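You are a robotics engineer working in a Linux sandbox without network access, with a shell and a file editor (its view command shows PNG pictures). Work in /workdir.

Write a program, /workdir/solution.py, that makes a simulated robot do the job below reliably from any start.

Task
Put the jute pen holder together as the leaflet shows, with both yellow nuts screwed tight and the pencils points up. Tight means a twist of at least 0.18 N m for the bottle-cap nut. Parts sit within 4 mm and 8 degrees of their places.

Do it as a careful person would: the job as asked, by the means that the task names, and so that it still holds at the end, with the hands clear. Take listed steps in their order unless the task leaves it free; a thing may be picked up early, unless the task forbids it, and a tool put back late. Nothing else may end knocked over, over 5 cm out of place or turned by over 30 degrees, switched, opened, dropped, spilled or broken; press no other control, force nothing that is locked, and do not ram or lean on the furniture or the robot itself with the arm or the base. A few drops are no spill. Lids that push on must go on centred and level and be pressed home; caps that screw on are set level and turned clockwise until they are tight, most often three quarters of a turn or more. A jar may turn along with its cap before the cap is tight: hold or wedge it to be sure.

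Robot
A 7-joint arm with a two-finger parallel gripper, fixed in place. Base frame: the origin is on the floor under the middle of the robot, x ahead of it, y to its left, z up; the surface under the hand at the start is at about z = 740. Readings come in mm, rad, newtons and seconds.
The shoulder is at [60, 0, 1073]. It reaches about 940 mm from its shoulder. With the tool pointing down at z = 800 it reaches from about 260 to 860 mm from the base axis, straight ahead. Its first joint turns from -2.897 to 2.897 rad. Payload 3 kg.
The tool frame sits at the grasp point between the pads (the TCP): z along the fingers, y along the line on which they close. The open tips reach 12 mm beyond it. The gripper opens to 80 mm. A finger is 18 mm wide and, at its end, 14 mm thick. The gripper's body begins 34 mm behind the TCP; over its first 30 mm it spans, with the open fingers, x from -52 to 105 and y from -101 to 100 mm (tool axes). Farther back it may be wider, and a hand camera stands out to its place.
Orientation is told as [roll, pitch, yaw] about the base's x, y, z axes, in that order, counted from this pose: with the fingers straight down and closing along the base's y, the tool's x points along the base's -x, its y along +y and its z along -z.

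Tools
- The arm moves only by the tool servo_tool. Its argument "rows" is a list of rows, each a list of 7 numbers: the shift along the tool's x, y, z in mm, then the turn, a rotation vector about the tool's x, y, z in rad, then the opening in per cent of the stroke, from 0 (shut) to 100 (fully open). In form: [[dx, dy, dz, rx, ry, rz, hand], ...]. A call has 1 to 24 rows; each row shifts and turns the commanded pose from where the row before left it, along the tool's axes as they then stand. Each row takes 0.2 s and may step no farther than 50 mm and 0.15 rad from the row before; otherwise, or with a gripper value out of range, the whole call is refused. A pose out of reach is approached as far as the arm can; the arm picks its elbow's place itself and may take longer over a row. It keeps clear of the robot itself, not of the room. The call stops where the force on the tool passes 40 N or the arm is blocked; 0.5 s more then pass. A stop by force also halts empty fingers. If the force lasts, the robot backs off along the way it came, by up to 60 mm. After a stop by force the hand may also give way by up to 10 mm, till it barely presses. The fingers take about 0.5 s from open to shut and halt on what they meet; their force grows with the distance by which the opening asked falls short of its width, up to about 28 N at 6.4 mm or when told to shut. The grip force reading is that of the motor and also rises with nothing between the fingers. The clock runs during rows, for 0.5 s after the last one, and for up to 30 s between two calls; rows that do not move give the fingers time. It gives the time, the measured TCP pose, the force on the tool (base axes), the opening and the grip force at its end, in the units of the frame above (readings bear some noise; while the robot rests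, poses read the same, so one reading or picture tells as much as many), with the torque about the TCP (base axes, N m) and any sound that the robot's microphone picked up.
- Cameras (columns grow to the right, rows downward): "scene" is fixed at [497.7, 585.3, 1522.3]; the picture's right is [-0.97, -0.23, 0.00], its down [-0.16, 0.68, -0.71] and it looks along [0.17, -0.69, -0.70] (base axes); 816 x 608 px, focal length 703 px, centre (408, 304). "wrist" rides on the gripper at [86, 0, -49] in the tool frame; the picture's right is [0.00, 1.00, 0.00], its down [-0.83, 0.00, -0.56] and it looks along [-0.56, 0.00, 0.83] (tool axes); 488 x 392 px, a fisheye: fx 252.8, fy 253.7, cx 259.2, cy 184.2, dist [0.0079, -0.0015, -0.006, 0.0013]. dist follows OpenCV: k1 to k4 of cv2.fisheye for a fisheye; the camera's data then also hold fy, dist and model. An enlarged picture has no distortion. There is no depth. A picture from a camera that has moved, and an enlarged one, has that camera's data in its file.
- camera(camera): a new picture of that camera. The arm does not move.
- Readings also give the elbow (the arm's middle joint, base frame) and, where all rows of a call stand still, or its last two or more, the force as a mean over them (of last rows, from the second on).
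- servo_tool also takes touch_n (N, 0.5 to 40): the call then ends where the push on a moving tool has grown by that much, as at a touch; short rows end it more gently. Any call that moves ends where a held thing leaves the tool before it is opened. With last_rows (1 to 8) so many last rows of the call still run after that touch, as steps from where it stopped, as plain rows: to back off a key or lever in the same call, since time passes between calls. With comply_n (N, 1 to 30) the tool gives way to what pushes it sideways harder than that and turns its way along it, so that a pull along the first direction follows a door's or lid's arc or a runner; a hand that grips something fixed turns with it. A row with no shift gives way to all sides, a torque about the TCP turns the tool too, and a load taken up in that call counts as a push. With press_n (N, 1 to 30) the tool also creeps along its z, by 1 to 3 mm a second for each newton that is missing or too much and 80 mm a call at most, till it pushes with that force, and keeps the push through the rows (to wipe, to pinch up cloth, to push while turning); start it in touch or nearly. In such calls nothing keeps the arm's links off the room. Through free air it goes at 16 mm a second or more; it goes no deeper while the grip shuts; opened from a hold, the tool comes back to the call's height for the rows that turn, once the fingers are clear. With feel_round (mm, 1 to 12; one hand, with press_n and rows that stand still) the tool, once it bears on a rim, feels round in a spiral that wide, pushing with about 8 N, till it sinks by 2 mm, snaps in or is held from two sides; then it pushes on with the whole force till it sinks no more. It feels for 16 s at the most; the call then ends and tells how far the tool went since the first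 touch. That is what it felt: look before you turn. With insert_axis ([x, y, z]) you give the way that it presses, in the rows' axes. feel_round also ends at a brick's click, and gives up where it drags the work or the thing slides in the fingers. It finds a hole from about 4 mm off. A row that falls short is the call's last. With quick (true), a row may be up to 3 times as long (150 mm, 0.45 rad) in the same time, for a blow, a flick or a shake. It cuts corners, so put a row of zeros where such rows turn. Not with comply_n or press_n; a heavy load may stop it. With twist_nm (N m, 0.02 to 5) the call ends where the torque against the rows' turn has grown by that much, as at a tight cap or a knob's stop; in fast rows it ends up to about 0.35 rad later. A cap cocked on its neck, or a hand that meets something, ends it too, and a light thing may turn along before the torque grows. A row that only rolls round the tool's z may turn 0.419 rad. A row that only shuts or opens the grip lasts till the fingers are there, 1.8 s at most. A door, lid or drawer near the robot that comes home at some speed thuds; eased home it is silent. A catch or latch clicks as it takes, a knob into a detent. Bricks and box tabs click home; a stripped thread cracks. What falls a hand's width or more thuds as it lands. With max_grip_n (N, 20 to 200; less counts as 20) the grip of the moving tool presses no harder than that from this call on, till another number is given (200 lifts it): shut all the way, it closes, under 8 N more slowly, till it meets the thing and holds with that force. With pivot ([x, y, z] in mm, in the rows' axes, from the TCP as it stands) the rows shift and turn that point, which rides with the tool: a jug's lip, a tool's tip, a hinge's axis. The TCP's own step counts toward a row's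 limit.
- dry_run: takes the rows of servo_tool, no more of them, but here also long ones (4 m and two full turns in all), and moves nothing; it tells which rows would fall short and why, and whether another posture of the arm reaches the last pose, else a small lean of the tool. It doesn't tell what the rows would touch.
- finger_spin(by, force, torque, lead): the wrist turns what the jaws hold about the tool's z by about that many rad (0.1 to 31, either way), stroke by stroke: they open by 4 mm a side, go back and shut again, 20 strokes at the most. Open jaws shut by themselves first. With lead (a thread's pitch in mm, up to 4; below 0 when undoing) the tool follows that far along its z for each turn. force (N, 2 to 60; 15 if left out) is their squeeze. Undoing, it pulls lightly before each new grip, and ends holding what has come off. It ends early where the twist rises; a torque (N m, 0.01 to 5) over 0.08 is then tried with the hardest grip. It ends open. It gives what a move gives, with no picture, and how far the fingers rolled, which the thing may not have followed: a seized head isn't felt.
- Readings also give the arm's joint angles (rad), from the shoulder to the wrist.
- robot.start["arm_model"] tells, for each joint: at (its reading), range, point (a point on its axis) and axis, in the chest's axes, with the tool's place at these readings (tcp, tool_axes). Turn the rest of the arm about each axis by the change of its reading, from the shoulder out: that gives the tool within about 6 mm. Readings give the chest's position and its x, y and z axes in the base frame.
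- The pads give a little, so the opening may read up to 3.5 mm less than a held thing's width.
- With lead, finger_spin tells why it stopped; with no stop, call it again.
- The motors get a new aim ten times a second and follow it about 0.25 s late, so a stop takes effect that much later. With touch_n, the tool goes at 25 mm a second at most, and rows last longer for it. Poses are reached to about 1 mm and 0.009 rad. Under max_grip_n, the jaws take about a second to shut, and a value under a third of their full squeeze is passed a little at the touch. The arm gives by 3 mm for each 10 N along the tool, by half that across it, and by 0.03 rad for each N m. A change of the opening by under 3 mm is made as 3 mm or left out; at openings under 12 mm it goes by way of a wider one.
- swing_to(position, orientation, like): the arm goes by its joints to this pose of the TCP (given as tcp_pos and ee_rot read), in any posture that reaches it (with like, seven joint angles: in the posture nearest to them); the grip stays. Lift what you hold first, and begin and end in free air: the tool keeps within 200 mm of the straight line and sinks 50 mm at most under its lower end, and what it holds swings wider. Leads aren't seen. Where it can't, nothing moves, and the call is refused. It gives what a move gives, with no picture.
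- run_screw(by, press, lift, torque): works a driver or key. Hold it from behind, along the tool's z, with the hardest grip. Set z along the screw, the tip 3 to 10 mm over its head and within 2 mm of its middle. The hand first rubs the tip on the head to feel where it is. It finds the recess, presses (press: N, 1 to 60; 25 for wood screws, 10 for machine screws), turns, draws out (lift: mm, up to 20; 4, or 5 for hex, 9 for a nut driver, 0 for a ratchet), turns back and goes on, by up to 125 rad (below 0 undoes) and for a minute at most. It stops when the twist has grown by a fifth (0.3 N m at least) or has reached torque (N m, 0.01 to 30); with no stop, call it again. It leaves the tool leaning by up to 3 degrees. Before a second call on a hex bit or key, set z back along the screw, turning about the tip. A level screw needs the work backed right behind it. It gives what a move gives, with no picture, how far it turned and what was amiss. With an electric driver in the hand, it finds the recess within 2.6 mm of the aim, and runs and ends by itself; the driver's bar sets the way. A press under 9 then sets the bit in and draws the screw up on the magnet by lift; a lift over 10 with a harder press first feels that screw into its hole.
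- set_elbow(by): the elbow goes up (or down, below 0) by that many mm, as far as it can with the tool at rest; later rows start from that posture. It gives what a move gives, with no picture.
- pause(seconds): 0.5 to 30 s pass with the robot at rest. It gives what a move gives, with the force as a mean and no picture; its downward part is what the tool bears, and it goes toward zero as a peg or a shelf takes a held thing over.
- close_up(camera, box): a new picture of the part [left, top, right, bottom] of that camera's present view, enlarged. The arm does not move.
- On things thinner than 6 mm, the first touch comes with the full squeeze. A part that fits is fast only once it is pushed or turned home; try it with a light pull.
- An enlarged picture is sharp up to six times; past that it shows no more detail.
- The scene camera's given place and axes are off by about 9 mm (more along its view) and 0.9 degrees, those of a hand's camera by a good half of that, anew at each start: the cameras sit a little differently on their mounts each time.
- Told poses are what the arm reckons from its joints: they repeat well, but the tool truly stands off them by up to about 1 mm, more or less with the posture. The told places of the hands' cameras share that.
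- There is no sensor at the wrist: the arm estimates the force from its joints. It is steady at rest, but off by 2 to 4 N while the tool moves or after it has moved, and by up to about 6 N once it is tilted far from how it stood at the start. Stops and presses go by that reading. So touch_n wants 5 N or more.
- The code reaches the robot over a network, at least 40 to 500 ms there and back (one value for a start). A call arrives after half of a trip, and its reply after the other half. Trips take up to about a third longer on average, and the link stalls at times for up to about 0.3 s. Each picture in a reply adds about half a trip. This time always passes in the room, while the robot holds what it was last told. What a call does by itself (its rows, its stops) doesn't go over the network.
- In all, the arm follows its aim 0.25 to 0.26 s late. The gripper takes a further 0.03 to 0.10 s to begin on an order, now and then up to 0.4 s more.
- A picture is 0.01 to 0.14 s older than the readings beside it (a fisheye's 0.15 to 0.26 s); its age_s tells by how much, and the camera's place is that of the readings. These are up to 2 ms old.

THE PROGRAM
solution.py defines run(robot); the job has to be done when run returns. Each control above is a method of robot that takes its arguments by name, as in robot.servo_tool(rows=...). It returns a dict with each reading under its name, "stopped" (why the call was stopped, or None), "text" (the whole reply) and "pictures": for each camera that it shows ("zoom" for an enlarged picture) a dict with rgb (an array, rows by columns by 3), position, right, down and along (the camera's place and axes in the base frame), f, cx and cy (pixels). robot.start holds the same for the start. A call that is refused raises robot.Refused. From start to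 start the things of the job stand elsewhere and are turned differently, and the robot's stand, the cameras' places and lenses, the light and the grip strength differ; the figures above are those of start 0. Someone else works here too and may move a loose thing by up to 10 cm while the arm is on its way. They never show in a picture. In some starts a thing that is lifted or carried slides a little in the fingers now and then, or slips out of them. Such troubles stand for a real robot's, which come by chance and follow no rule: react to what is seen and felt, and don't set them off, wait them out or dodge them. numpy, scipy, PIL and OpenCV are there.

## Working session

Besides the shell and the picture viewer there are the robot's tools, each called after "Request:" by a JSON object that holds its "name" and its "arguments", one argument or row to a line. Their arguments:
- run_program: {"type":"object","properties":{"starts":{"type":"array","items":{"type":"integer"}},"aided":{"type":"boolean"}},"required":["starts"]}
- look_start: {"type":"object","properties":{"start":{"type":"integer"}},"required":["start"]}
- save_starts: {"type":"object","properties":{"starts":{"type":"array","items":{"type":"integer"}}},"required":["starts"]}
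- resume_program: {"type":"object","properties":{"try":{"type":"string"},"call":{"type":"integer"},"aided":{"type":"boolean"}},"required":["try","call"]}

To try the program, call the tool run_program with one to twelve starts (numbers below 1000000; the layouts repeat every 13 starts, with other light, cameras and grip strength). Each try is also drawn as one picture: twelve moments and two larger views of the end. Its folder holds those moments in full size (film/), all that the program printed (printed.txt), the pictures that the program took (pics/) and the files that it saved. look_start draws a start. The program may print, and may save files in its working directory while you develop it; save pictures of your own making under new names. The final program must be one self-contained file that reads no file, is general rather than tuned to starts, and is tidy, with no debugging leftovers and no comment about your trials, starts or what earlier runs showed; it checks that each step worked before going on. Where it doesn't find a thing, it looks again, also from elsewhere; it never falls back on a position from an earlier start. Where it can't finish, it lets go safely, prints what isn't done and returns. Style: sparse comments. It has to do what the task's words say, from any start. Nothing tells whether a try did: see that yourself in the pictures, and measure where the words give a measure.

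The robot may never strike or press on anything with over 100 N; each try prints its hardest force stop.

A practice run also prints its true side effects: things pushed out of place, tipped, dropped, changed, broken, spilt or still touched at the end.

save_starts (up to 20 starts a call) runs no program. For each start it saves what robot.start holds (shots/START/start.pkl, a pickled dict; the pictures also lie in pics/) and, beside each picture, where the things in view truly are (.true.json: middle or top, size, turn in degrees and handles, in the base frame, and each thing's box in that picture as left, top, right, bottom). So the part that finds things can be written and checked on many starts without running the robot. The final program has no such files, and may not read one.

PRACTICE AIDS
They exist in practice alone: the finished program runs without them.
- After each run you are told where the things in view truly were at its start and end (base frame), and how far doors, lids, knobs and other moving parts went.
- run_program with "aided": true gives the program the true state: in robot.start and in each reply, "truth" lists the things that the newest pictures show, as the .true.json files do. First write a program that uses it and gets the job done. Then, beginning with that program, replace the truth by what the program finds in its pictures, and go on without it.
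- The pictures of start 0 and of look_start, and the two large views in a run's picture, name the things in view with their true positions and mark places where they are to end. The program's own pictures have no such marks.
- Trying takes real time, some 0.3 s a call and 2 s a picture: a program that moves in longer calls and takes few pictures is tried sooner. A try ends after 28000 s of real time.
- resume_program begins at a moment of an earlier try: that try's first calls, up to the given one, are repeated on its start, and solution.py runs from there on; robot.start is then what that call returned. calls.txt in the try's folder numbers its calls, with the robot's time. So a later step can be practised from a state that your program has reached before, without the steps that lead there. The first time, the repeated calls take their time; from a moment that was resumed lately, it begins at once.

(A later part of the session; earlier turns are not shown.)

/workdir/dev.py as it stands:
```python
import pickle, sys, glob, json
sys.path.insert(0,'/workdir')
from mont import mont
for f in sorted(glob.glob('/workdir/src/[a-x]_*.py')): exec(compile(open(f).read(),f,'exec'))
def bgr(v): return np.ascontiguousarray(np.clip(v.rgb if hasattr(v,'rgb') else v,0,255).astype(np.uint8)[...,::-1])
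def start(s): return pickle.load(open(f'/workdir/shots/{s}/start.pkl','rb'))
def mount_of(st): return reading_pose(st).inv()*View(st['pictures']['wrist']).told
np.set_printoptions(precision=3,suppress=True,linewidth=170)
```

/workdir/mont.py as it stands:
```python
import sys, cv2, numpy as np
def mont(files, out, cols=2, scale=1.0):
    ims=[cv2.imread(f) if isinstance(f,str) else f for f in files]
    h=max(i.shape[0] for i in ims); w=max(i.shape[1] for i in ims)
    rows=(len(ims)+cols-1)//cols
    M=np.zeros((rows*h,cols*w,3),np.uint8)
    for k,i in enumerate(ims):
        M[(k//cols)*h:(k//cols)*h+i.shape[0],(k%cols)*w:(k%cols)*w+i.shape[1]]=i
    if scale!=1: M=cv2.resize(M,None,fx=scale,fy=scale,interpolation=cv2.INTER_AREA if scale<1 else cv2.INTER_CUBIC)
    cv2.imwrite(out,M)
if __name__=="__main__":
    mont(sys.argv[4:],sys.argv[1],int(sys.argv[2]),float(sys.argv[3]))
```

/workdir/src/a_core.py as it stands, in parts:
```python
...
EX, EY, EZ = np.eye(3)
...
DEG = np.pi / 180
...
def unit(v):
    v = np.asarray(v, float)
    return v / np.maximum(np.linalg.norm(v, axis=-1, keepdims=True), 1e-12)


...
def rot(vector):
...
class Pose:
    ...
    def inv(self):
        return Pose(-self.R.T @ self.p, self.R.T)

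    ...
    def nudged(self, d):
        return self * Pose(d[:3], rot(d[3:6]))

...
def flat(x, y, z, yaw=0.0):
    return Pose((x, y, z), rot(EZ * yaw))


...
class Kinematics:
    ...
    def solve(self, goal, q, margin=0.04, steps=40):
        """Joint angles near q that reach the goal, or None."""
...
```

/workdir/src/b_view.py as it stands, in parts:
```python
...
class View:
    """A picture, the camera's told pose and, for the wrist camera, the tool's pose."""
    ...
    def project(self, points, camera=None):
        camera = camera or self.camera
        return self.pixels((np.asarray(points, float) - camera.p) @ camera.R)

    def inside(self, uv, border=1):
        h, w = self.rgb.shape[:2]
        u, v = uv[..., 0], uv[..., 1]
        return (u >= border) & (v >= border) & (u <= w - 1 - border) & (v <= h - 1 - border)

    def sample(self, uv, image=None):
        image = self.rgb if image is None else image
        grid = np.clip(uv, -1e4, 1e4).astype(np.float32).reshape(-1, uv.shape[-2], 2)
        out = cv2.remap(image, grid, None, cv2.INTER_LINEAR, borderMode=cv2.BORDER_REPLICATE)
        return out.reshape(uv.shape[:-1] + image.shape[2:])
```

View /workdir/v/a.png

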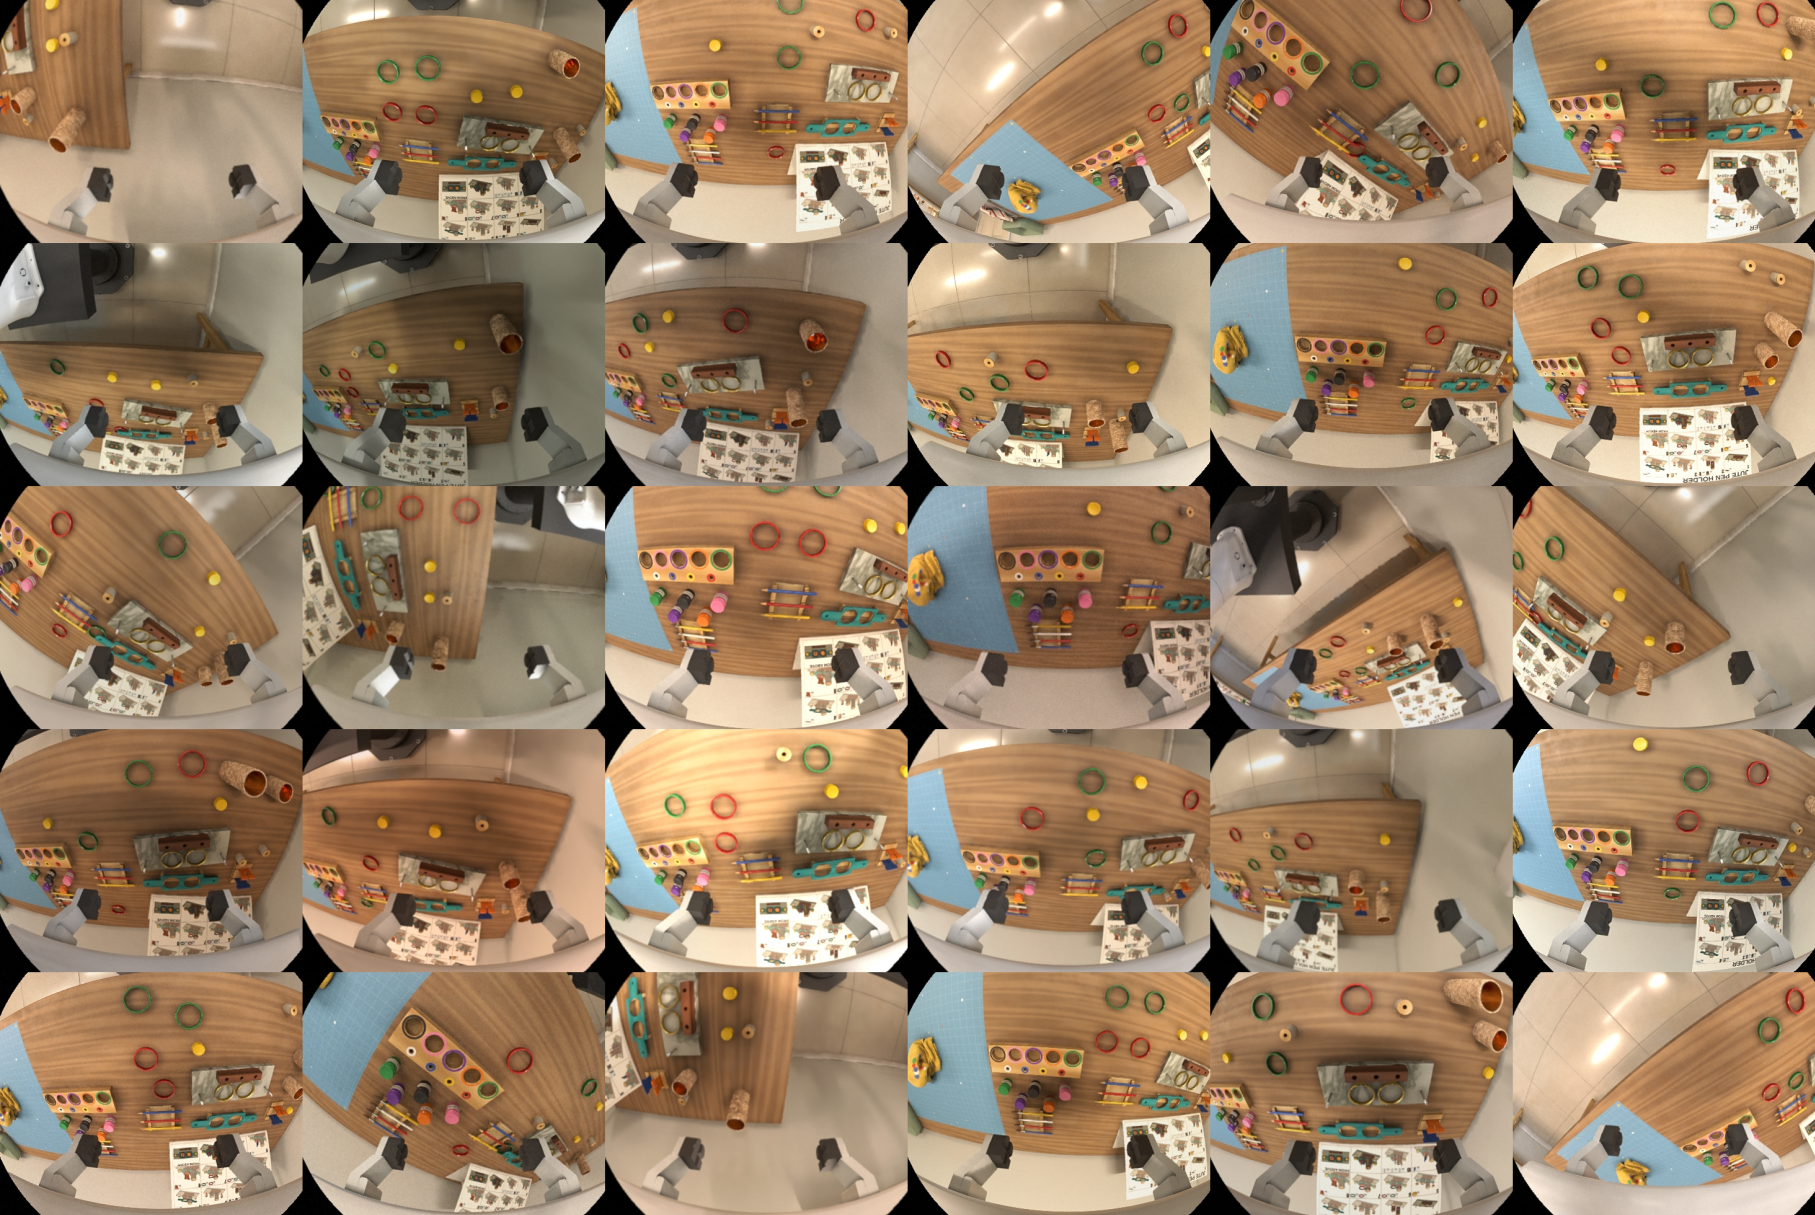

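```bash
cd /workdir; cat > src/c_solid.py <<'EOF'


# ---------------------------------------------------------------- solids

class Solid:
    """A box or an upright cylinder of one paint, perhaps with holes."""

    def __init__(self, round_, pose, half, paint, holes=()):
        self.round, self.pose, self.half = round_, pose, np.array(half, float)
        self.paint, self.holes = paint, holes

    def span(self, origin, rays):
        """Where rays enter and leave it."""
        o, d = (origin - self.pose.p) @ self.pose.R, rays @ self.pose.R
        d = np.where(np.abs(d) < 1e-9, 1e-9, d)
        a, b = (-self.half - o) / d, (self.half - o) / d
        enter, leave = np.minimum(a, b).max(1), np.maximum(a, b).min(1)
        if self.round:
            dd = (d[:, :2] ** 2).sum(1)
            middle = -(d[:, :2] @ o[:2]) / dd
            square = middle ** 2 - (o[:2] @ o[:2] - self.half[0] ** 2) / dd
            root = np.sqrt(np.maximum(square, 0))
            enter = np.where(square > 0, np.maximum(enter, middle - root), np.inf)
            leave = np.minimum(leave, middle + root)
        return enter, leave

    def hit(self, origin, rays):
        """Depth and paint of what rays meet first."""
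        enter, leave = self.span(origin, rays)
        paint = np.full(len(rays), self.paint, "U8")
        for hole in self.holes:
            a, b = hole.span(origin, rays)
            through = (a <= enter + 1e-3) & (b > enter)
            enter = np.where(through, b + 1e-3, enter)
            paint[through] = hole.paint
        return np.where((enter < leave) & (enter > 0), enter, np.inf), paint

    def edges(self, eye, step):
        """Points and tangents along its rims and outlines."""
        lines = []
        points, tangents = [], []
        if self.round:
            r, _, h = self.half
            angles = np.linspace(0, 2 * np.pi, max(16, int(2 * np.pi * r / step)), endpoint=False)
            c, s = np.cos(angles), np.sin(angles)
            for z in (-h, h):
                points.append(np.column_stack([r * c, r * s, np.full(len(c), z)]))
                tangents.append(np.column_stack([-s, c, 0 * c]))
            e = (eye - self.pose.p) @ self.pose.R
            away = np.hypot(e[0], e[1])
            if away > r:
                for side in (-1, 1):
                    angle = np.arctan2(e[1], e[0]) + side * np.arccos(r / away)
                    lines.append((np.array([r * np.cos(angle), r * np.sin(angle), 0]), 2))
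        else:
            for axis in range(3):
                for signs in itertools.product((-1, 1), repeat=2):
                    lines.append((np.insert(signs, axis, 0) * self.half, axis))
        for middle, axis in lines:
            n = max(1, int(2 * self.half[axis] / step))
            along = ((np.arange(n) + 0.5) / n * 2 - 1) * self.half[axis]
            points.append(middle + np.outer(along, np.eye(3)[axis]))
            tangents.append(np.tile(np.eye(3)[axis], (n, 1)))
        return self.pose(np.vstack(points)), np.vstack(tangents) @ self.pose.R.T

    def distance(self, points):
        q = np.abs((points - self.pose.p) @ self.pose.R)
        if self.round:
            q = np.stack([np.hypot(q[..., 0], q[..., 1]), q[..., 2]], -1) - self.half[1:]
        else:
            q = q - self.half
        distance = np.linalg.norm(np.maximum(q, 0), axis=-1) + np.minimum(q.max(-1), 0)
        for hole in self.holes:
            if hole.half[0] > 15:
                q = (points - hole.pose.p) @ hole.pose.R
                distance = np.maximum(distance, hole.half[0] - np.hypot(q[..., 0], q[..., 1]))
        return distance


def box(xs, ys, zs, paint="", holes=()):
    limits = np.array([xs, ys, zs], float)
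    return Solid(False, Pose(limits.mean(1)), np.abs(limits[:, 1] - limits[:, 0]) / 2, paint, holes)


def disc(radius, zs, paint="", at=(0, 0), holes=()):
    return Solid(True, Pose((*at, np.mean(zs))), (radius, radius, (zs[1] - zs[0]) / 2), paint, holes)


def tube(outer, inner, zs, paint, at=(0, 0), lining=None):
    return disc(outer, zs, paint, at, [disc(inner, zs, lining or paint, at)])


class Thing:
    def __init__(self, kind, solids, pose):
        self.kind, self.solids, self.pose = kind, solids, pose

    def at(self, pose):
        return Thing(self.kind, self.solids, pose)

    def distance(self, points):
        local = self.pose.inv()(points)
        return np.min([solid.distance(local) for solid in self.solids], 0)


def cast(things, eye, rays):
    """Depth, paint and owner of what each ray meets first."""
    depth = np.full(len(rays), np.inf)
    paint = np.full(len(rays), "", "U8")
    owner = np.full(len(rays), -1)
    for i, thing in enumerate(things):
        origin, local = thing.pose.inv()(eye), rays @ thing.pose.R
        for solid in thing.solids:
            d, p = solid.hit(origin, local)
            nearer = d < depth
            depth[nearer], paint[nearer], owner[nearer] = d[nearer], p[nearer], i
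    return depth, paint, owner
EOF
cat > src/e_fit.py <<'EOF'


# ---------------------------------------------------------------- fitting outlines

# hue and its tolerance in degrees, least and most saturation
PAINTS = {
    "teal": (175, 28, 0.25, 1.0),
    "green": (120, 35, 0.25, 1.0),
    "red": (0, 13, 0.50, 1.0),
    "yellow": (49, 12, 0.50, 1.0),
    "orange": (22, 12, 0.70, 1.0),
    "blue": (225, 30, 0.25, 1.0),
    "brass": (43, 12, 0.42, 1.0),
    "block": (14, 11, 0.36, 0.80),
    "copper": (18, 22, 0.78, 1.0),
    "beech": (35, 12, 0.30, 0.75),
    "twine": (28, 14, 0.15, 0.62),
    "marble": (50, 180, 0.0, 0.28),
    "thread": (35, 180, 0.0, 0.30),
    "steel": (35, 180, 0.0, 0.28),
    "finger": (35, 180, 0.0, 0.25),
}
DARK = ("hole", "pad")
CLOSE_TO_WOOD = ("beech", "twine")


def soft(x):
    return 0.5 + 0.5 * np.tanh(x)


def likeness(rgb, paint):
    hue, tolerance, least, most = PAINTS[paint]
    hsv = cv2.cvtColor(np.ascontiguousarray(rgb, np.float32), cv2.COLOR_RGB2HSV)
    off = np.abs((hsv[..., 0] - hue + 180) % 360 - 180)
    like = soft((tolerance - off) / 3) if tolerance < 180 else np.ones_like(off)
    if least > 0:
        like = like * soft((hsv[..., 1] - least) / 0.06)
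    if most < 1:
        like = like * soft((most - hsv[..., 1]) / 0.06)
    return like


def side_score(paint, near, far, far_known):
    """How well colours on the two sides of an edge fit a paint on the near side."""
    if paint in DARK:
        return soft(np.log((far.sum(-1) + 20) / (near.sum(-1) + 20)) / 0.15 - 1)
    if paint not in PAINTS:
        return np.ones(near.shape[:-1])
    score = 0.05 + 0.95 * likeness(near, paint)
    if not far_known and paint not in CLOSE_TO_WOOD:
        score = score * (1 - 0.8 * likeness(far, paint))
    return score


class Outline:
    """Points where a thing's paint meets another in one view."""

    def __init__(self, view, camera, thing, others=(), step=2.0):
        self.view = view
        eye = thing.pose.inv()(camera.p)
        shapes = [s for solid in thing.solids if solid.paint for s in (solid, *solid.holes)]
        found = [shape.edges(eye, step) for shape in shapes]
        self.shape = np.concatenate([np.full(len(p), i) for i, (p, _) in enumerate(found)])
        self.points, tangents = (np.vstack(column) for column in zip(*found))
        self.across = unit(np.cross(tangents, self.points - eye))
        uv = view.project(thing.pose(self.points), camera)
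        ahead = (thing.pose(self.points) - camera.p) @ camera.R[:, 2] > 10
        tangents = tangents[self.keep(view.inside(uv, 6) & ahead)]

        world, across = thing.pose(self.points), self.across @ thing.pose.R.T
        reach = np.linalg.norm(world - camera.p, axis=1)
        offsets = np.array([-1.0, -0.04, 0.04, 1.0])
        rays = unit(world + offsets[:, None, None] * across - camera.p).reshape(-1, 3)
        depth, paint, owner = (a.reshape(4, -1) for a in cast([thing, *others], camera.p, rays))
        mine = (owner[1:3] == 0) & (np.abs(depth[1:3] - reach) < 2.5)
        clean = (paint[0] == paint[1]) & (paint[2] == paint[3]) & (paint[1] != paint[2])
        covered = ((owner > 0) & (depth < reach - 2.5)).any(0)
        painted = (mine & (paint[1:3] != "")).any(0)
        self.paints = paint[1:3].T
        tangents = tangents[self.keep(painted & clean & ~covered)]

        self.uv = view.project(thing.pose(self.points), camera)
        self.along = unit(view.project(thing.pose(self.points + 0.1 * tangents), camera) - self.uv)
        outward = (view.project(thing.pose(self.points + 0.1 * self.across), camera) - self.uv) * 10
        self.normal = self.along[:, ::-1] * (1, -1)
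        self.scale = (outward * self.normal).sum(1)
        self.normal *= np.sign(self.scale)[:, None]
        self.scale = np.abs(self.scale)

    def keep(self, mask):
        for name in ("points", "across", "shape", "paints"):
            if hasattr(self, name):
                setattr(self, name, getattr(self, name)[mask])
        return mask

    def scan(self, reach, taps):
        """Scores each place within reach (mm) across the outline as the edge."""
        self.pitch = np.maximum(reach * self.scale / taps, 0.7)
        self.taps = taps
        offsets = np.arange(-taps - 3, taps + 4) * self.pitch[:, None]
        line = self.uv[:, None] + offsets[..., None] * self.normal[:, None]
        spread = np.maximum(0.3 * self.scale, 1)[:, None, None] * self.along[:, None]
        colour = np.mean([self.view.sample(line + k * spread) for k in (-1, -0.5, 0, 0.5, 1)], 0)
        slope = ndimage.gaussian_filter1d(colour, 1.1, axis=1, order=1)[:, 3:-3]
        self.slope = np.linalg.norm(slope, axis=-1)
        contrast = self.slope / (colour[:, 3:-3].mean(-1) + 25)
        self.score = contrast / (contrast + 0.04) * self.view.inside(line[:, 3:-3])
        sides = colour[:, :-6], colour[:, 6:]
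        for side in (0, 1):
            for paint in set(self.paints[:, side]):
                for known in (True, False):
                    rows = (self.paints[:, side] == paint) & ((self.paints[:, 1 - side] != "") == known)
                    if rows.any():
                        self.score[rows] *= side_score(paint, sides[side][rows], sides[1 - side][rows], known)

    def match(self, expected, width):
        """Takes the best edge near each expected offset (pixels)."""
        rows = np.arange(len(self.uv))
        slope = self.slope
        peak = np.zeros(slope.shape, bool)
        peak[:, 1:-1] = (slope[:, 1:-1] >= slope[:, :-2]) & (slope[:, 1:-1] > slope[:, 2:])
        offsets = np.arange(-self.taps, self.taps + 1) * self.pitch[:, None]
        width = np.maximum(width * self.scale, 1.5 * self.pitch)[:, None]
        value = peak * self.score * np.exp(-0.5 * ((offsets - expected[:, None]) / width) ** 2)
        best = np.clip(value.argmax(1), 1, 2 * self.taps - 1)
        a, b, c = (slope[rows, best + k] for k in (-1, 0, 1))
        fine = np.clip(0.5 * (a - c) / np.minimum(a - 2 * b + c, -1e-6), -0.5, 0.5)
        self.offset = offsets[rows, best] + fine * self.pitch
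        self.weight = self.score[rows, best] * (value[rows, best] > 0.03)

    def shift(self, camera, pose):
        return ((self.view.project(pose(self.points), camera) - self.uv) * self.normal).sum(1)


class Sight:
    """A thing in a view; place(x) gives the camera's and the thing's pose for parameters x."""

    def __init__(self, view, thing, place, others=(), step=2.0):
        self.view, self.thing, self.place, self.others, self.step = view, thing, place, others, step

    def outline(self, x):
        camera, pose = self.place(x)
        outline = Outline(self.view, camera, self.thing.at(pose), self.others, self.step)
        nudges = np.eye(len(x)) * 1e-4
        outline.jacobian = np.column_stack([outline.shift(*self.place(x + d)) / 1e-4 for d in nudges])
        return outline


def fit(sights, sigma, trials=None, reaches=(2.5, 1.0), x=None):
    """Parameters that lay the outlines on the pictures' edges, and the share of them that fits."""
    sigma = np.asarray(sigma, float)
    x = np.zeros(len(sigma)) if x is None else np.array(x, float)
    if trials is not None:
        total = np.zeros(len(trials))
        for o in (sight.outline(x) for sight in sights):
            if len(o.uv):
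                shifts = trials @ o.jacobian.T
                o.scan(np.percentile(np.abs(shifts / o.scale).max(0), 80) + 1, 30)
                score = ndimage.maximum_filter1d(o.score, 3, axis=1)
                index = np.rint(shifts / o.pitch).astype(int) + o.taps
                valid = (index >= 0) & (index <= 2 * o.taps)
                total += (score[np.arange(len(o.uv)), np.clip(index, 0, 2 * o.taps)] * valid).sum(1)
        x = x + trials[total.argmax()]
    share = 0.0
    for reach in reaches:
        outlines = [o for o in (sight.outline(x) for sight in sights) if len(o.uv)]
        if sum(len(o.uv) for o in outlines) < 10:
            return x, 0.0
        for o in outlines:
            o.scan(reach, 14)
        scale = np.concatenate([o.scale for o in outlines])
        jacobian = np.vstack([o.jacobian for o in outlines]) / scale[:, None]
        step = np.zeros(len(x))
        for width in reach * np.array([0.7, 0.4, 0.25]):
            for o in outlines:
                o.match(o.jacobian @ step, width)
            offset = np.concatenate([o.offset for o in outlines]) / scale
            weight = np.concatenate([o.weight for o in outlines])
            noise = np.hypot(0.5 * width, 0.4 / scale)
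            for _ in range(4):
                error = offset - jacobian @ step
                w = weight / (1 + (error / noise) ** 2) ** 2 / (2 * noise) ** 2
                normal = (jacobian.T * w) @ jacobian + np.diag(sigma ** -2)
                step = np.linalg.solve(normal, jacobian.T @ (w * offset) - x / sigma ** 2)
        x = x + step
        error = offset - jacobian @ step
        share = np.mean((weight > 0.12) & (np.abs(error) < np.hypot(0.4, 0.8 / scale)))
    return x, float(share)


def grid(size, **axes):
    """Trial parameters: for each index ('i0', ...) a pair of reach and spacing."""
    ranges = [np.zeros(1)] * size
    for name, (reach, spacing) in axes.items():
        n = int(round(reach / spacing))
        ranges[int(name[1:])] = np.arange(-n, n + 1) * spacing
    return np.array(list(itertools.product(*ranges)))
EOF
cat >> dev.py <<'EOF'
def draw(view,camera,thing,others=(),im=None,step=2.0):
    im=bgr(view) if im is None else im
    o=Outline(view,camera,thing,others,step)
    if len(o.uv):
        o.scan(1.0,14); o.match(np.zeros(len(o.uv)),0.4)
        for uv,w,of,s in zip(o.uv,o.weight,o.offset,o.scale):
            ok=w>0.12 and abs(of/s)<np.hypot(.4,.8/s)
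            cv2.circle(im,(int(round(uv[0]*16)),int(round(uv[1]*16))),20,(255,80,0) if ok else (255,0,255),-1,cv2.LINE_AA,4)
    return im
from scipy.optimize import least_squares
def shapes(sol): return [s for solid in sol if solid.paint for s in (solid,*solid.holes)]
def dimfit(items,p0,sig,reaches=(3,1.5,1,0.7),step=1.5):
    """items: (view, f(p)->(camera,thing,others))"""
    keys=[k for k in p0 if sig.get(k,sig.get('*',0))>0]; p=dict(p0); S=np.array([sig.get(k,sig.get('*')) for k in keys]); x0=np.array([p0[k] for k in keys],float); x=x0.copy()
    def P(x): return {**p0,**dict(zip(keys,x))}
    for reach in reaches:
        J=[];r=[];w=[]
        for v,f in items:
            c,t,oth=f(P(x)); o=Outline(v,c,t,oth,step)
            if not len(o.uv): continue
            o.scan(reach,14); o.match(np.zeros(len(o.uv)),reach*.5)
            sh=shapes(t.solids); U=np.zeros_like(o.points)
            for i,s in enumerate(sh): m=o.shape==i; U[m]=s.pose.inv()(o.points[m])/s.half
            cols=[]
            for d in np.eye(len(x))*1e-4:
                c2,t2,_=f(P(x+d)); Q=np.zeros_like(U)
                for i,s in enumerate(shapes(t2.solids)): m=o.shape==i; Q[m]=s.pose(U[m]*s.half)
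                cols.append(((v.project(t2.pose(Q),c2)-o.uv)*o.normal).sum(1)/1e-4/o.scale)
            J.append(np.column_stack(cols)); r.append(o.offset/o.scale); w.append(o.weight)
        J=np.vstack(J); r=np.concatenate(r); w=np.concatenate(w); d=np.zeros(len(x))
        for n in (reach*.6,reach*.4,reach*.3,reach*.3,reach*.3):
            e=r-J@d; W=w/(1+(e/n)**2)**2/(2*n)**2
            d=np.linalg.solve((J.T*W)@J+np.diag(S**-2.),J.T@(W*r)-(x-x0)/S**2)
        x=x+d; e=r-J@d
    print('n',len(r),'med err',np.median(np.abs(e[w>.12])),'inl',np.mean((w>.12)&(np.abs(e)<.4)))
    return P(x)
def show(p): print({k:round(float(v),4 if abs(v)<.1 else 2) for k,v in p.items()})
EOF
cat > /tmp/g.py <<'EOF'
exec(open('/workdir/dev.py').read())
L=pickle.load(open('runs/005_start0/log.pkl','rb')); M=mount_of(start(0))
V=[View(l[1],M,l[2]['grip_width']) for l in L]
def fingers(w): return [box((-11,11),(s*(w/2-1),s*(w/2+17)),(-8,13)) for s in (-1,1)]+[box((-12,12),(s*(w/2+2),s*(w/2+27)),(-40,-6)) for s in (-1,1)]+[box((-22,22),(-100,100),(-100,-34))]
def base(p):
    t=p['t']; 
    return [box((-p['a'],p['a']),(-p['b'],p['b']),(0,t),'marble'),
      box((-p['ba'],p['ba']),(p['by']-p['bb'],p['by']+p['bb']),(t,p['bh']),'block',[disc(p['hr'],(t+2,p['bh']),'hole',(u*p['hx'],p['by'])) for u in (-1,0,1)])]+\
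      [tube(p['co'],p['ci'],(t,p['ch']),'brass',(s*p['cx'],p['cy'])) for s in (-1,1)]+[disc(p['sr'],(t,p['sh']),'steel',(s*p['sx'],p['cy'])) for s in (-1,1)]
def cam(v,p): return v.told.nudged([p['c%d'%i] for i in range(6)])
def item(v): return (v,lambda p:(cam(v,p),Thing('b',base(p),Pose((p['x'],p['y'],p['z']),rot(EZ*p['yaw'])@rot([p['rx'],p['ry'],0]))),[Thing('h',fingers(80),v.tool)]))
p=dict(x=678,y=-79,z=740,yaw=-136*DEG,rx=0,ry=0,t=14,a=125,b=55,ba=62,bb=11,by=-38,bh=40,hr=4.2,hx=42,co=29,ci=26,ch=24,cx=33,cy=17,sr=3,sh=65,sx=105,**{'c%d'%i:0 for i in range(6)})
items=[item(v) for v in V[:27]]
sig={**{'c%d'%i:5 if i<3 else .01 for i in range(6)},'x':3,'y':3,'yaw':.02}
p=dimfit(items[::3],p,sig,reaches=(10,8,5,4)); show(p)
sig={'*':3,**sig,'rx':.003,'ry':.003,'z':1}
p=dimfit(items,p,sig,reaches=(4,3,2,1.5,1,.7),step=3); show(p)
pickle.dump(p,open('/tmp/p.pkl','wb'))
mont([draw(v,*f(p)) for v,f in [items[i] for i in (1,2,13,19,8,25)]],'v/a.png',3)
EOF
time python3 /tmp/g.py
```

```text
n 11656 med err 0.5056615398461312 inl 0.36032944406314343
{'x': 678.41, 'y': -78.76, 'z': 740.0, 'yaw': -2.37, 'rx': 0.0, 'ry': 0.0, 't': 14.0, 'a': 125.0, 'b': 55.0, 'ba': 62.0, 'bb': 11.0, 'by': -38.0, 'bh': 40.0, 'hr': 4.2, 'hx': 42.0, 'co': 29.0, 'ci': 26.0, 'ch': 24.0, 'cx': 33.0, 'cy': 17.0, 'sr': 3.0, 'sh': 65.0, 'sx': 105.0, 'c0': -1.53, 'c1': -3.73, 'c2': 1.43, 'c3': 0.0071, 'c4': -0.0072, 'c5': -0.0106}
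n 12433 med err 0.1111486230786387 inl 0.7810665165285933
{'x': 678.63, 'y': -79.03, 'z': 742.5, 'yaw': -2.37, 'rx': 0.0016, 'ry': 0.0021, 't': 14.73, 'a': 124.36, 'b': 54.7, 'ba': 61.64, 'bb': 11.01, 'by': -40.77, 'bh': 42.26, 'hr': 4.3, 'hx': 41.79, 'co': 29.12, 'ci': 26.28, 'ch': 25.84, 'cx': 32.89, 'cy': 16.03, 'sr': 2.91, 'sh': 62.15, 'sx': 104.61, 'c0': -2.21, 'c1': -3.73, 'c2': -0.58, 'c3': 0.0005, 'c4': -0.0042, 'c5': -0.0126}
real	0m5.415s
user	0m5.824s
sys	0m0.324s
```

View /workdir/v/a.png

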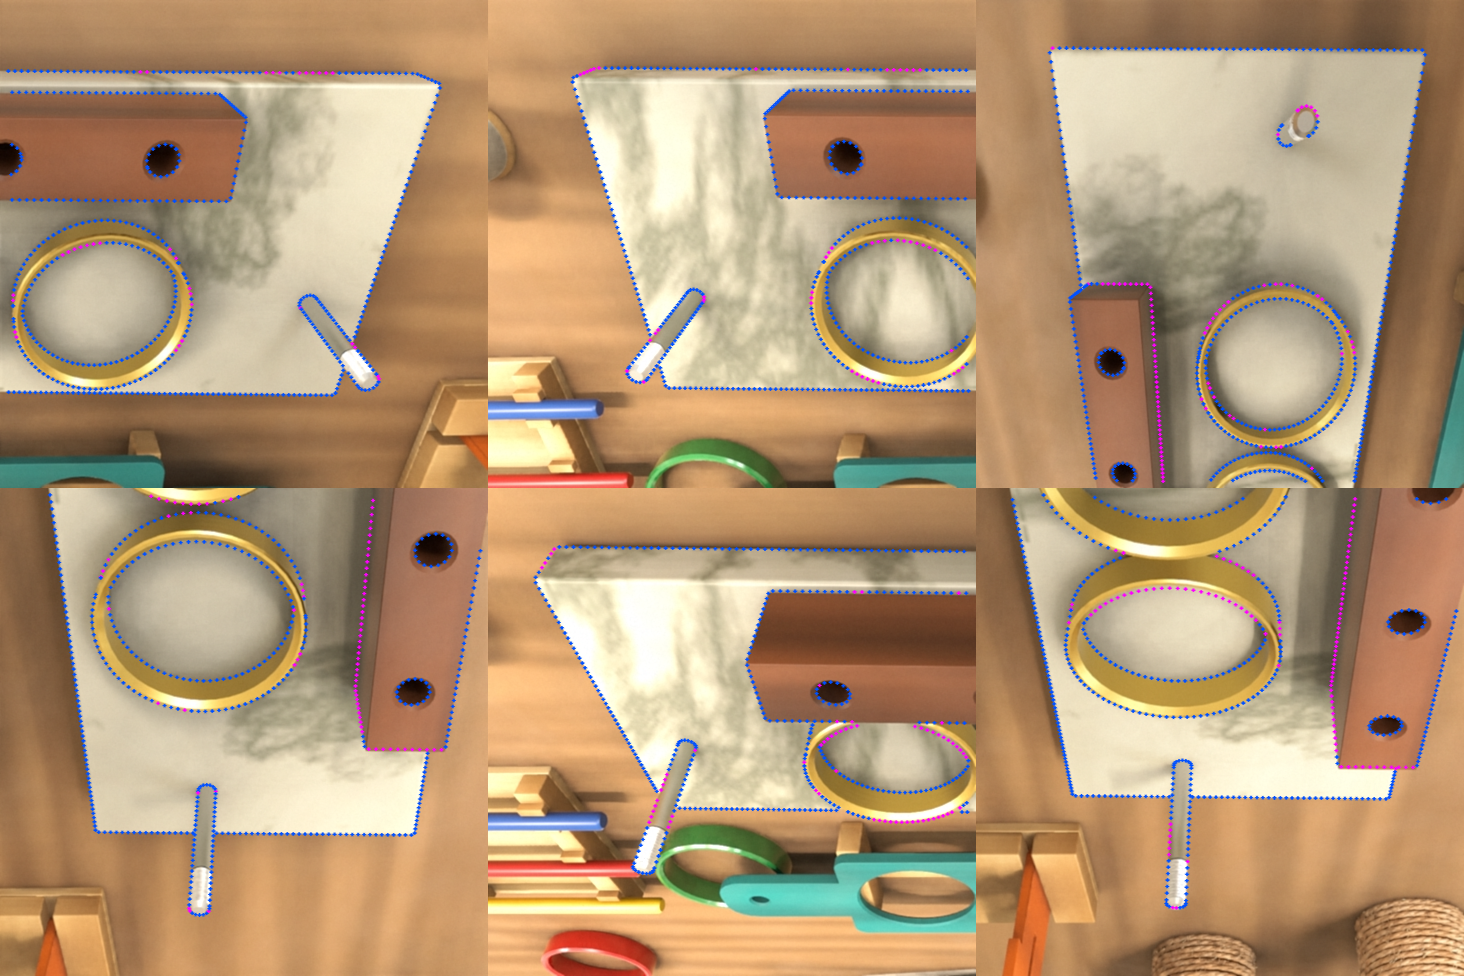

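```bash
cd /workdir; cat > /tmp/g2.py <<'EOF'
exec(open('/tmp/g.py').read().split("p=dict(x=678")[0])
p=pickle.load(open('/tmp/p.pkl','rb'))
def cam(v,p,k): return v.told.nudged([p['c%d'%i]+p['v%d_%d'%(k,i)] for i in range(6)])
def item(v,k): return (v,lambda p:(cam(v,p,k),Thing('b',base(p),Pose((p['x'],p['y'],p['z']),rot(EZ*p['yaw'])@rot([p['rx'],p['ry'],0]))),[Thing('h',fingers(80),v.tool)]))
items=[item(v,i//3) for i,v in enumerate(V[:27])]
p.update({'v%d_%d'%(k,i):0 for k in range(9) for i in range(6)})
p.update(a=124.9,b=54.9)
sig={'*':3,**{'c%d'%i:5 if i<3 else .01 for i in range(6)},'yaw':.02,'rx':.003,'ry':.003,'a':0,**{'v%d_%d'%(k,i):.3 if i<3 else .001 for k in range(9) for i in range(6)}}
p=dimfit(items,p,sig,reaches=(2,2,1.5,1.5,1,1,1,.7,.7),step=3); show({k:v for k,v in p.items() if k[0]!='v'})
print(np.array([[p['v%d_%d'%(k,i)]*(1 if i<3 else 1000) for i in range(6)] for k in range(9)]))
pickle.dump(p,open('/tmp/p2.pkl','wb'))
ims=[draw(v,*f(p)) for v,f in [items[i] for i in (13,8,25)]]
mont(ims,'v/a.png',3)
C=[p['c%d'%i] for i in range(6)]
for v in V: v.camera=v.told.nudged(C)
def fg(p,w):
    out=[]
    for s in (-1,1):
        a=w/2+p['gap']
        out+=[box((-p['px'],p['px']),(s*a,s*(a+p['pt'])),(p['z0'],p['z1']),'pad'), box((-p['fx'],p['fx']),(s*(a+p['pt']),s*(a+p['ft'])),(p['z0'],p['z1']),'finger'),box((-11,11),(s*(a+p['pt']-1),s*(a+27)),(-40,p['z0']+.5))]
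    return out
q=dict(gap=0,px=8.7,pt=10,z0=-6,z1=12,fx=8.7,ft=15,x=0,y=0,z=0,rx=0,ry=0,rz=0)
it=[(v,lambda q,v=v:(v.camera,Thing('f',fg(q,v.width),v.tool.nudged([q[k] for k in ('x','y','z','rx','ry','rz')])),[])) for v in V[27:32]]
print([v.width for v in V[27:32]])
q=dimfit(it,q,{'*':2,'z1':0,'rx':.01,'ry':.01,'rz':.01},reaches=(3,2,1.5,1,1,.7,.5),step=.7); show(q)
mont(ims+[draw(v,*f(q),step=.7) for v,f in (it[0],it[3],it[4])],'v/a.png',3)
EOF
time python3 /tmp/g2.py
```

```text
n 12456 med err 0.10277711197370357 inl 0.7780186255619782
{'x': 678.64, 'y': -79.07, 'z': 742.6, 'yaw': -2.37, 'rx': 0.0025, 'ry': 0.0022, 't': 14.71, 'a': 124.9, 'b': 54.91, 'ba': 61.87, 'bb': 11.07, 'by': -40.91, 'bh': 42.26, 'hr': 4.32, 'hx': 42.0, 'co': 29.26, 'ci': 26.38, 'ch': 25.81, 'cx': 33.05, 'cy': 16.13, 'sr': 2.93, 'sh': 62.21, 'sx': 105.1, 'c0': -2.19, 'c1': -3.76, 'c2': -1.62, 'c3': -0.0003, 'c4': -0.0044, 'c5': -0.0123}
[[ 0.012 -0.037 -0.103 -0.544 -0.121  0.367]
 [-0.033 -0.079  0.186 -0.04   0.158 -0.346]
 [ 0.021  0.046 -0.124  0.142 -0.099  0.147]
 [ 0.044  0.099 -0.041  0.023 -0.078  0.042]
 [ 0.029  0.04  -0.046  0.077  0.088 -0.355]
 [-0.043 -0.037  0.041 -0.23  -0.146 -0.214]
 [ 0.011  0.065  0.018  0.006 -0.007  0.238]
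 [-0.026 -0.052 -0.003 -0.05   0.17  -0.198]
 [-0.016 -0.044  0.068  0.609  0.032  0.323]]
[80.2, 80.2, 39.9, 39.9, 0.0]
n 663 med err 0.0532556980935722 inl 0.7073906485671192
{'gap': -1.0, 'px': 8.6, 'pt': 9.15, 'z0': -2.93, 'z1': 12.0, 'fx': 8.71, 'ft': 13.93, 'x': 2.01, 'y': 0.0497, 'z': -3.23, 'rx': -0.0, 'ry': -0.0002, 'rz': 0.0002}
real	0m9.610s
user	0m10.642s
sys	0m0.248s
```

View /workdir/v/a.png

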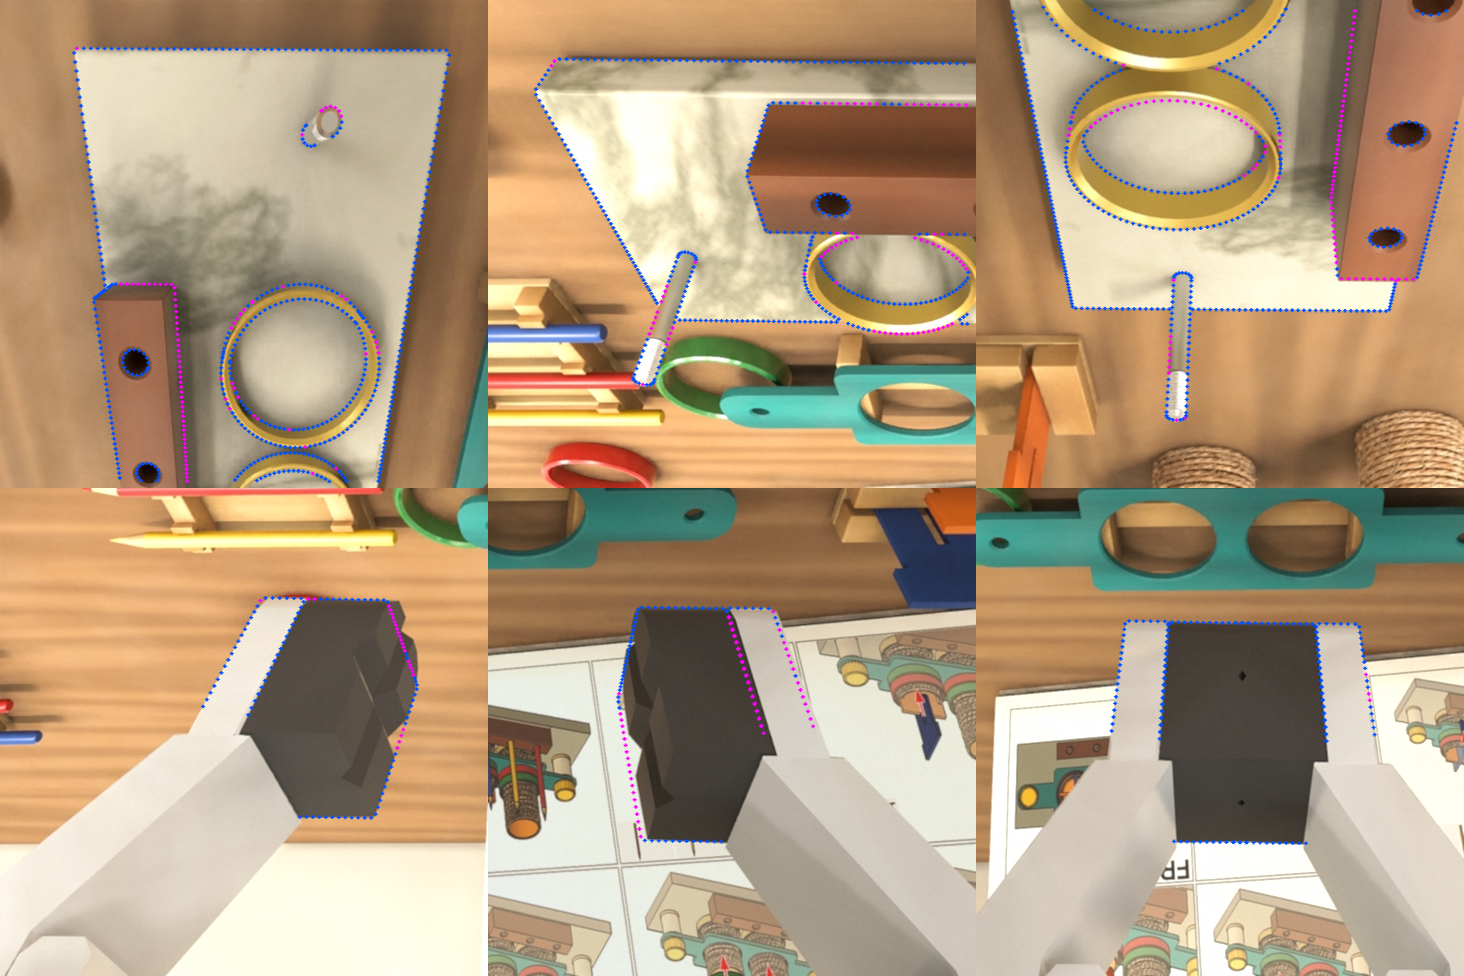

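```bash
cd /workdir; cat > /tmp/g3.py <<'EOF'
exec(open('/tmp/g.py').read().split("p=dict(x=678")[0])
p=pickle.load(open('/tmp/p2.pkl','rb'))
C=[p['c%d'%i] for i in range(6)]
for v in V: v.camera=v.told.nudged(C)
def fg(p,w):
    out=[]
    for s in (-1,1):
        a=w/2+p['gap']+(p['g0'] if w<1 else 0)
        out+=[box((-p['px'],p['px']),(s*a,s*(a+p['pt'])),(p['z0'],p['z1']),'pad'), box((-p['fx'],p['fx']),(s*(a+p['pt']),s*(a+p['ft'])),(p['z0'],p['z1']),'finger'),box((-11,11),(s*(a+p['pt']-1),s*(a+27)),(-40,p['z0']+.5))]
    return out
q=dict(g0=-1,gap=0,px=8.7,pt=9.5,z0=-6,z1=11,fx=8.7,ft=14.5,x=0,y=0,z=0,rx=0,ry=0,rz=0)
it=[(v,lambda q,v=v:(v.camera,Thing('f',fg(q,v.width),v.tool.nudged([q[k] for k in ('x','y','z','rx','ry','rz')])),[])) for v in V[27:32]]
q=dimfit(it,q,{'*':2,'z':0,'rx':.01,'ry':.01,'rz':.01},reaches=(3,2,2,1.5,1.5,1,1,.7,.5,.5),step=.7); show(q)
ims=[draw(v,*f(q),step=.7) for v,f in (it[0],it[3])]
def run(idx,build,q,sig,step=1.5,reaches=(3,2,2,1.5,1,1,.7,.7)):
    it=[(V[i],lambda q,v=V[i]:(v.camera,Thing('f',build(q),flat(q['x'],q['y'],q['z'],q.get('yaw',0))),[Thing('h',fingers(80),v.tool)])) for i in idx]
    q=dimfit(it,q,{'*':2,'yaw':.03,**sig},reaches=reaches,step=step); show(q); ims.append(draw(it[0][0],*it[0][1](q),step=step))
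run(range(32,36),lambda q:[box((-q['a'],q['a']),(-q['b'],q['b']),(0,q['t']),'teal',[disc(q['R'],(0,q['t']),'teal',(s*q['cx'],0)) for s in(-1,1)])]+[box((s*q['a'],s*q['L']),(-q['w'],q['w']),(0,q['t']),'teal',[disc(q['r'],(0,q['t']),'teal',(s*q['sx'],0))]) for s in (-1,1)],dict(x=764,y=-166,z=756,yaw=-134*DEG,a=64,b=34,t=5,R=26.3,cx=33,L=121,w=16.5,r=4,sx=105),{})
run(range(40,43),lambda q:[tube(q['R'],q['r'],(0,q['h']),'green')],dict(x=418,y=-29,z=740,R=30,r=26.3,h=12),{})
run(range(43,46),lambda q:[disc(q['R'],(0,q['h']),'yellow')],dict(x=494,y=71,z=740,R=15,h=15),{},step=1)
run(range(46,49),lambda q:[disc(q['R'],(0,q['f']),'beech'),disc(q['T'],(q['f'],q['h']-q['f']),'thread'),disc(q['R'],(q['h']-q['f'],q['h']),'beech',holes=[disc(q['r'],(q['h']-q['f']-30,q['h']),'hole')])],dict(x=531,y=-177,z=740,R=13.5,T=13,f=2.5,h=34,r=4),{},step=1)
run(range(52,54),lambda q:[disc(q['R'],(0,q['h']),'twine',holes=[disc(q['r'],(2,q['h']),'copper')])],dict(x=900,y=121,z=740,R=25,h=70,r=21.5),{})
run(range(54,57),lambda q:[disc(q['R'],(0,q['h']),'twine',holes=[disc(q['r'],(2,q['h']),'copper')])],dict(x=806,y=162,z=740,R=25,h=117,r=21.5),{})
def dv(q,c):
    t=(-q['t'],q['t']); 
    if c=='orange': S=[box((-q['w'],q['w']),t,(-56,-q['d']),c)]+[box((s*q['s'],s*q['w']),t,(-q['d'],-q['e']),c) for s in(-1,1)]+[box((s*q['s'],s*q['W']),t,(-q['e'],0),c) for s in(-1,1)]
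    else: S=[box((-q['w'],q['w']),t,(-q['d'],-q['e']),c),box((-q['W'],q['W']),t,(-q['e'],0),c)]+[box((s*q['s'],s*q['w']),t,(-56,-q['d']),c) for s in(-1,1)]
    return S+[box((-32,32),(s*3,s*20),(-60,-42)) for s in (-1,1)]
run(range(49,52),lambda q:dv(q,'orange'),dict(x=879,y=8,z=800,yaw=-134*DEG,t=2,w=20.5,W=25,s=2.6,d=28,e=12),{},step=1)
run(range(49,52),lambda q:dv(q,'blue'),dict(x=911,y=-23,z=800,yaw=-134*DEG,t=2,w=20.5,W=25,s=2.6,d=28,e=12),{},step=1)
def pen(q,c):
    s=disc(q['r'],(-67.5,q['L']),c); s.pose=Pose((0,0,0),rot(EY*np.pi/2))*s.pose; return [s]
for c,x,y in (('red',594,-307),('blue',567,-281),('yellow',617,-333)):
    run(range(36,40),lambda q:pen(q,c),dict(x=x,y=y,z=758,yaw=-134*DEG,r=3.6,L=48),{},reaches=(4,4,3,2,1,1,.7))
mont(ims[:12],'v/a.png',4,.85)
EOF
time python3 /tmp/g3.py
```

```text
n 732 med err 0.032945364756350105 inl 0.8989071038251366
{'g0': -1.37, 'gap': -0.002, 'px': 8.42, 'pt': 9.79, 'z0': -5.14, 'z1': 10.71, 'fx': 8.48, 'ft': 14.78, 'x': -0.56, 'y': 0.12, 'z': 0.0, 'rx': -0.0002, 'ry': -0.0005, 'rz': 0.0001}
n 1802 med err 0.12338353449165769 inl 0.8029966703662597
{'x': 764.16, 'y': -165.83, 'z': 756.82, 'yaw': -2.34, 'a': 66.08, 'b': 34.25, 't': 3.34, 'R': 26.37, 'cx': 33.0, 'L': 122.2, 'w': 16.17, 'r': 4.13, 'sx': 105.07}
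n 693 med err 0.10954062698799515 inl 0.6378066378066378
{'x': 418.68, 'y': -28.69, 'z': 740.67, 'R': 29.82, 'r': 26.32, 'h': 9.79}
n 365 med err 0.12856874544401056 inl 0.9917808219178083
{'x': 494.74, 'y': 70.56, 'z': 739.66, 'R': 14.85, 'h': 13.69}
n 564 med err 0.08544501236808431 inl 0.9450354609929078
{'x': 531.75, 'y': -177.21, 'z': 740.28, 'R': 13.4, 'T': 12.54, 'f': 2.3, 'h': 33.17, 'r': 3.45}
n 571 med err 0.10594335889188318 inl 0.7810858143607706
{'x': 900.48, 'y': 121.04, 'z': 741.57, 'R': 24.75, 'h': 68.08, 'r': 21.15}
n 967 med err 0.08677490939618408 inl 0.9317476732161324
{'x': 807.07, 'y': 161.79, 'z': 741.72, 'R': 24.93, 'h': 114.46, 'r': 21.07}
n 510 med err 0.0422079016360377 inl 0.8784313725490196
{'x': 879.54, 'y': 7.4, 'z': 800.18, 'yaw': -2.34, 't': 1.92, 'w': 19.67, 'W': 24.96, 's': 2.5, 'd': 28.76, 'e': 12.31}
n 505 med err 0.02822917828597849 inl 0.9900990099009901
{'x': 911.19, 'y': -23.11, 'z': 800.21, 'yaw': -2.34, 't': 1.89, 'w': 19.63, 'W': 24.92, 's': 2.58, 'd': 27.69, 'e': 15.72}
n 685 med err 0.08133540684146773 inl 0.9167883211678832
{'x': 594.05, 'y': -307.09, 'z': 757.79, 'yaw': -2.34, 'r': 3.5, 'L': 48.89}
n 684 med err 0.05812273295146572 inl 0.9152046783625731
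{'x': 566.69, 'y': -281.28, 'z': 757.7, 'yaw': -2.34, 'r': 3.51, 'L': 48.52}
n 683 med err 0.09030962657644674 inl 0.8594436310395315
{'x': 616.98, 'y': -333.6, 'z': 758.05, 'yaw': -2.34, 'r': 3.68, 'L': 48.98}
real	0m2.598s
user	0m2.564s
sys	0m0.241s
```

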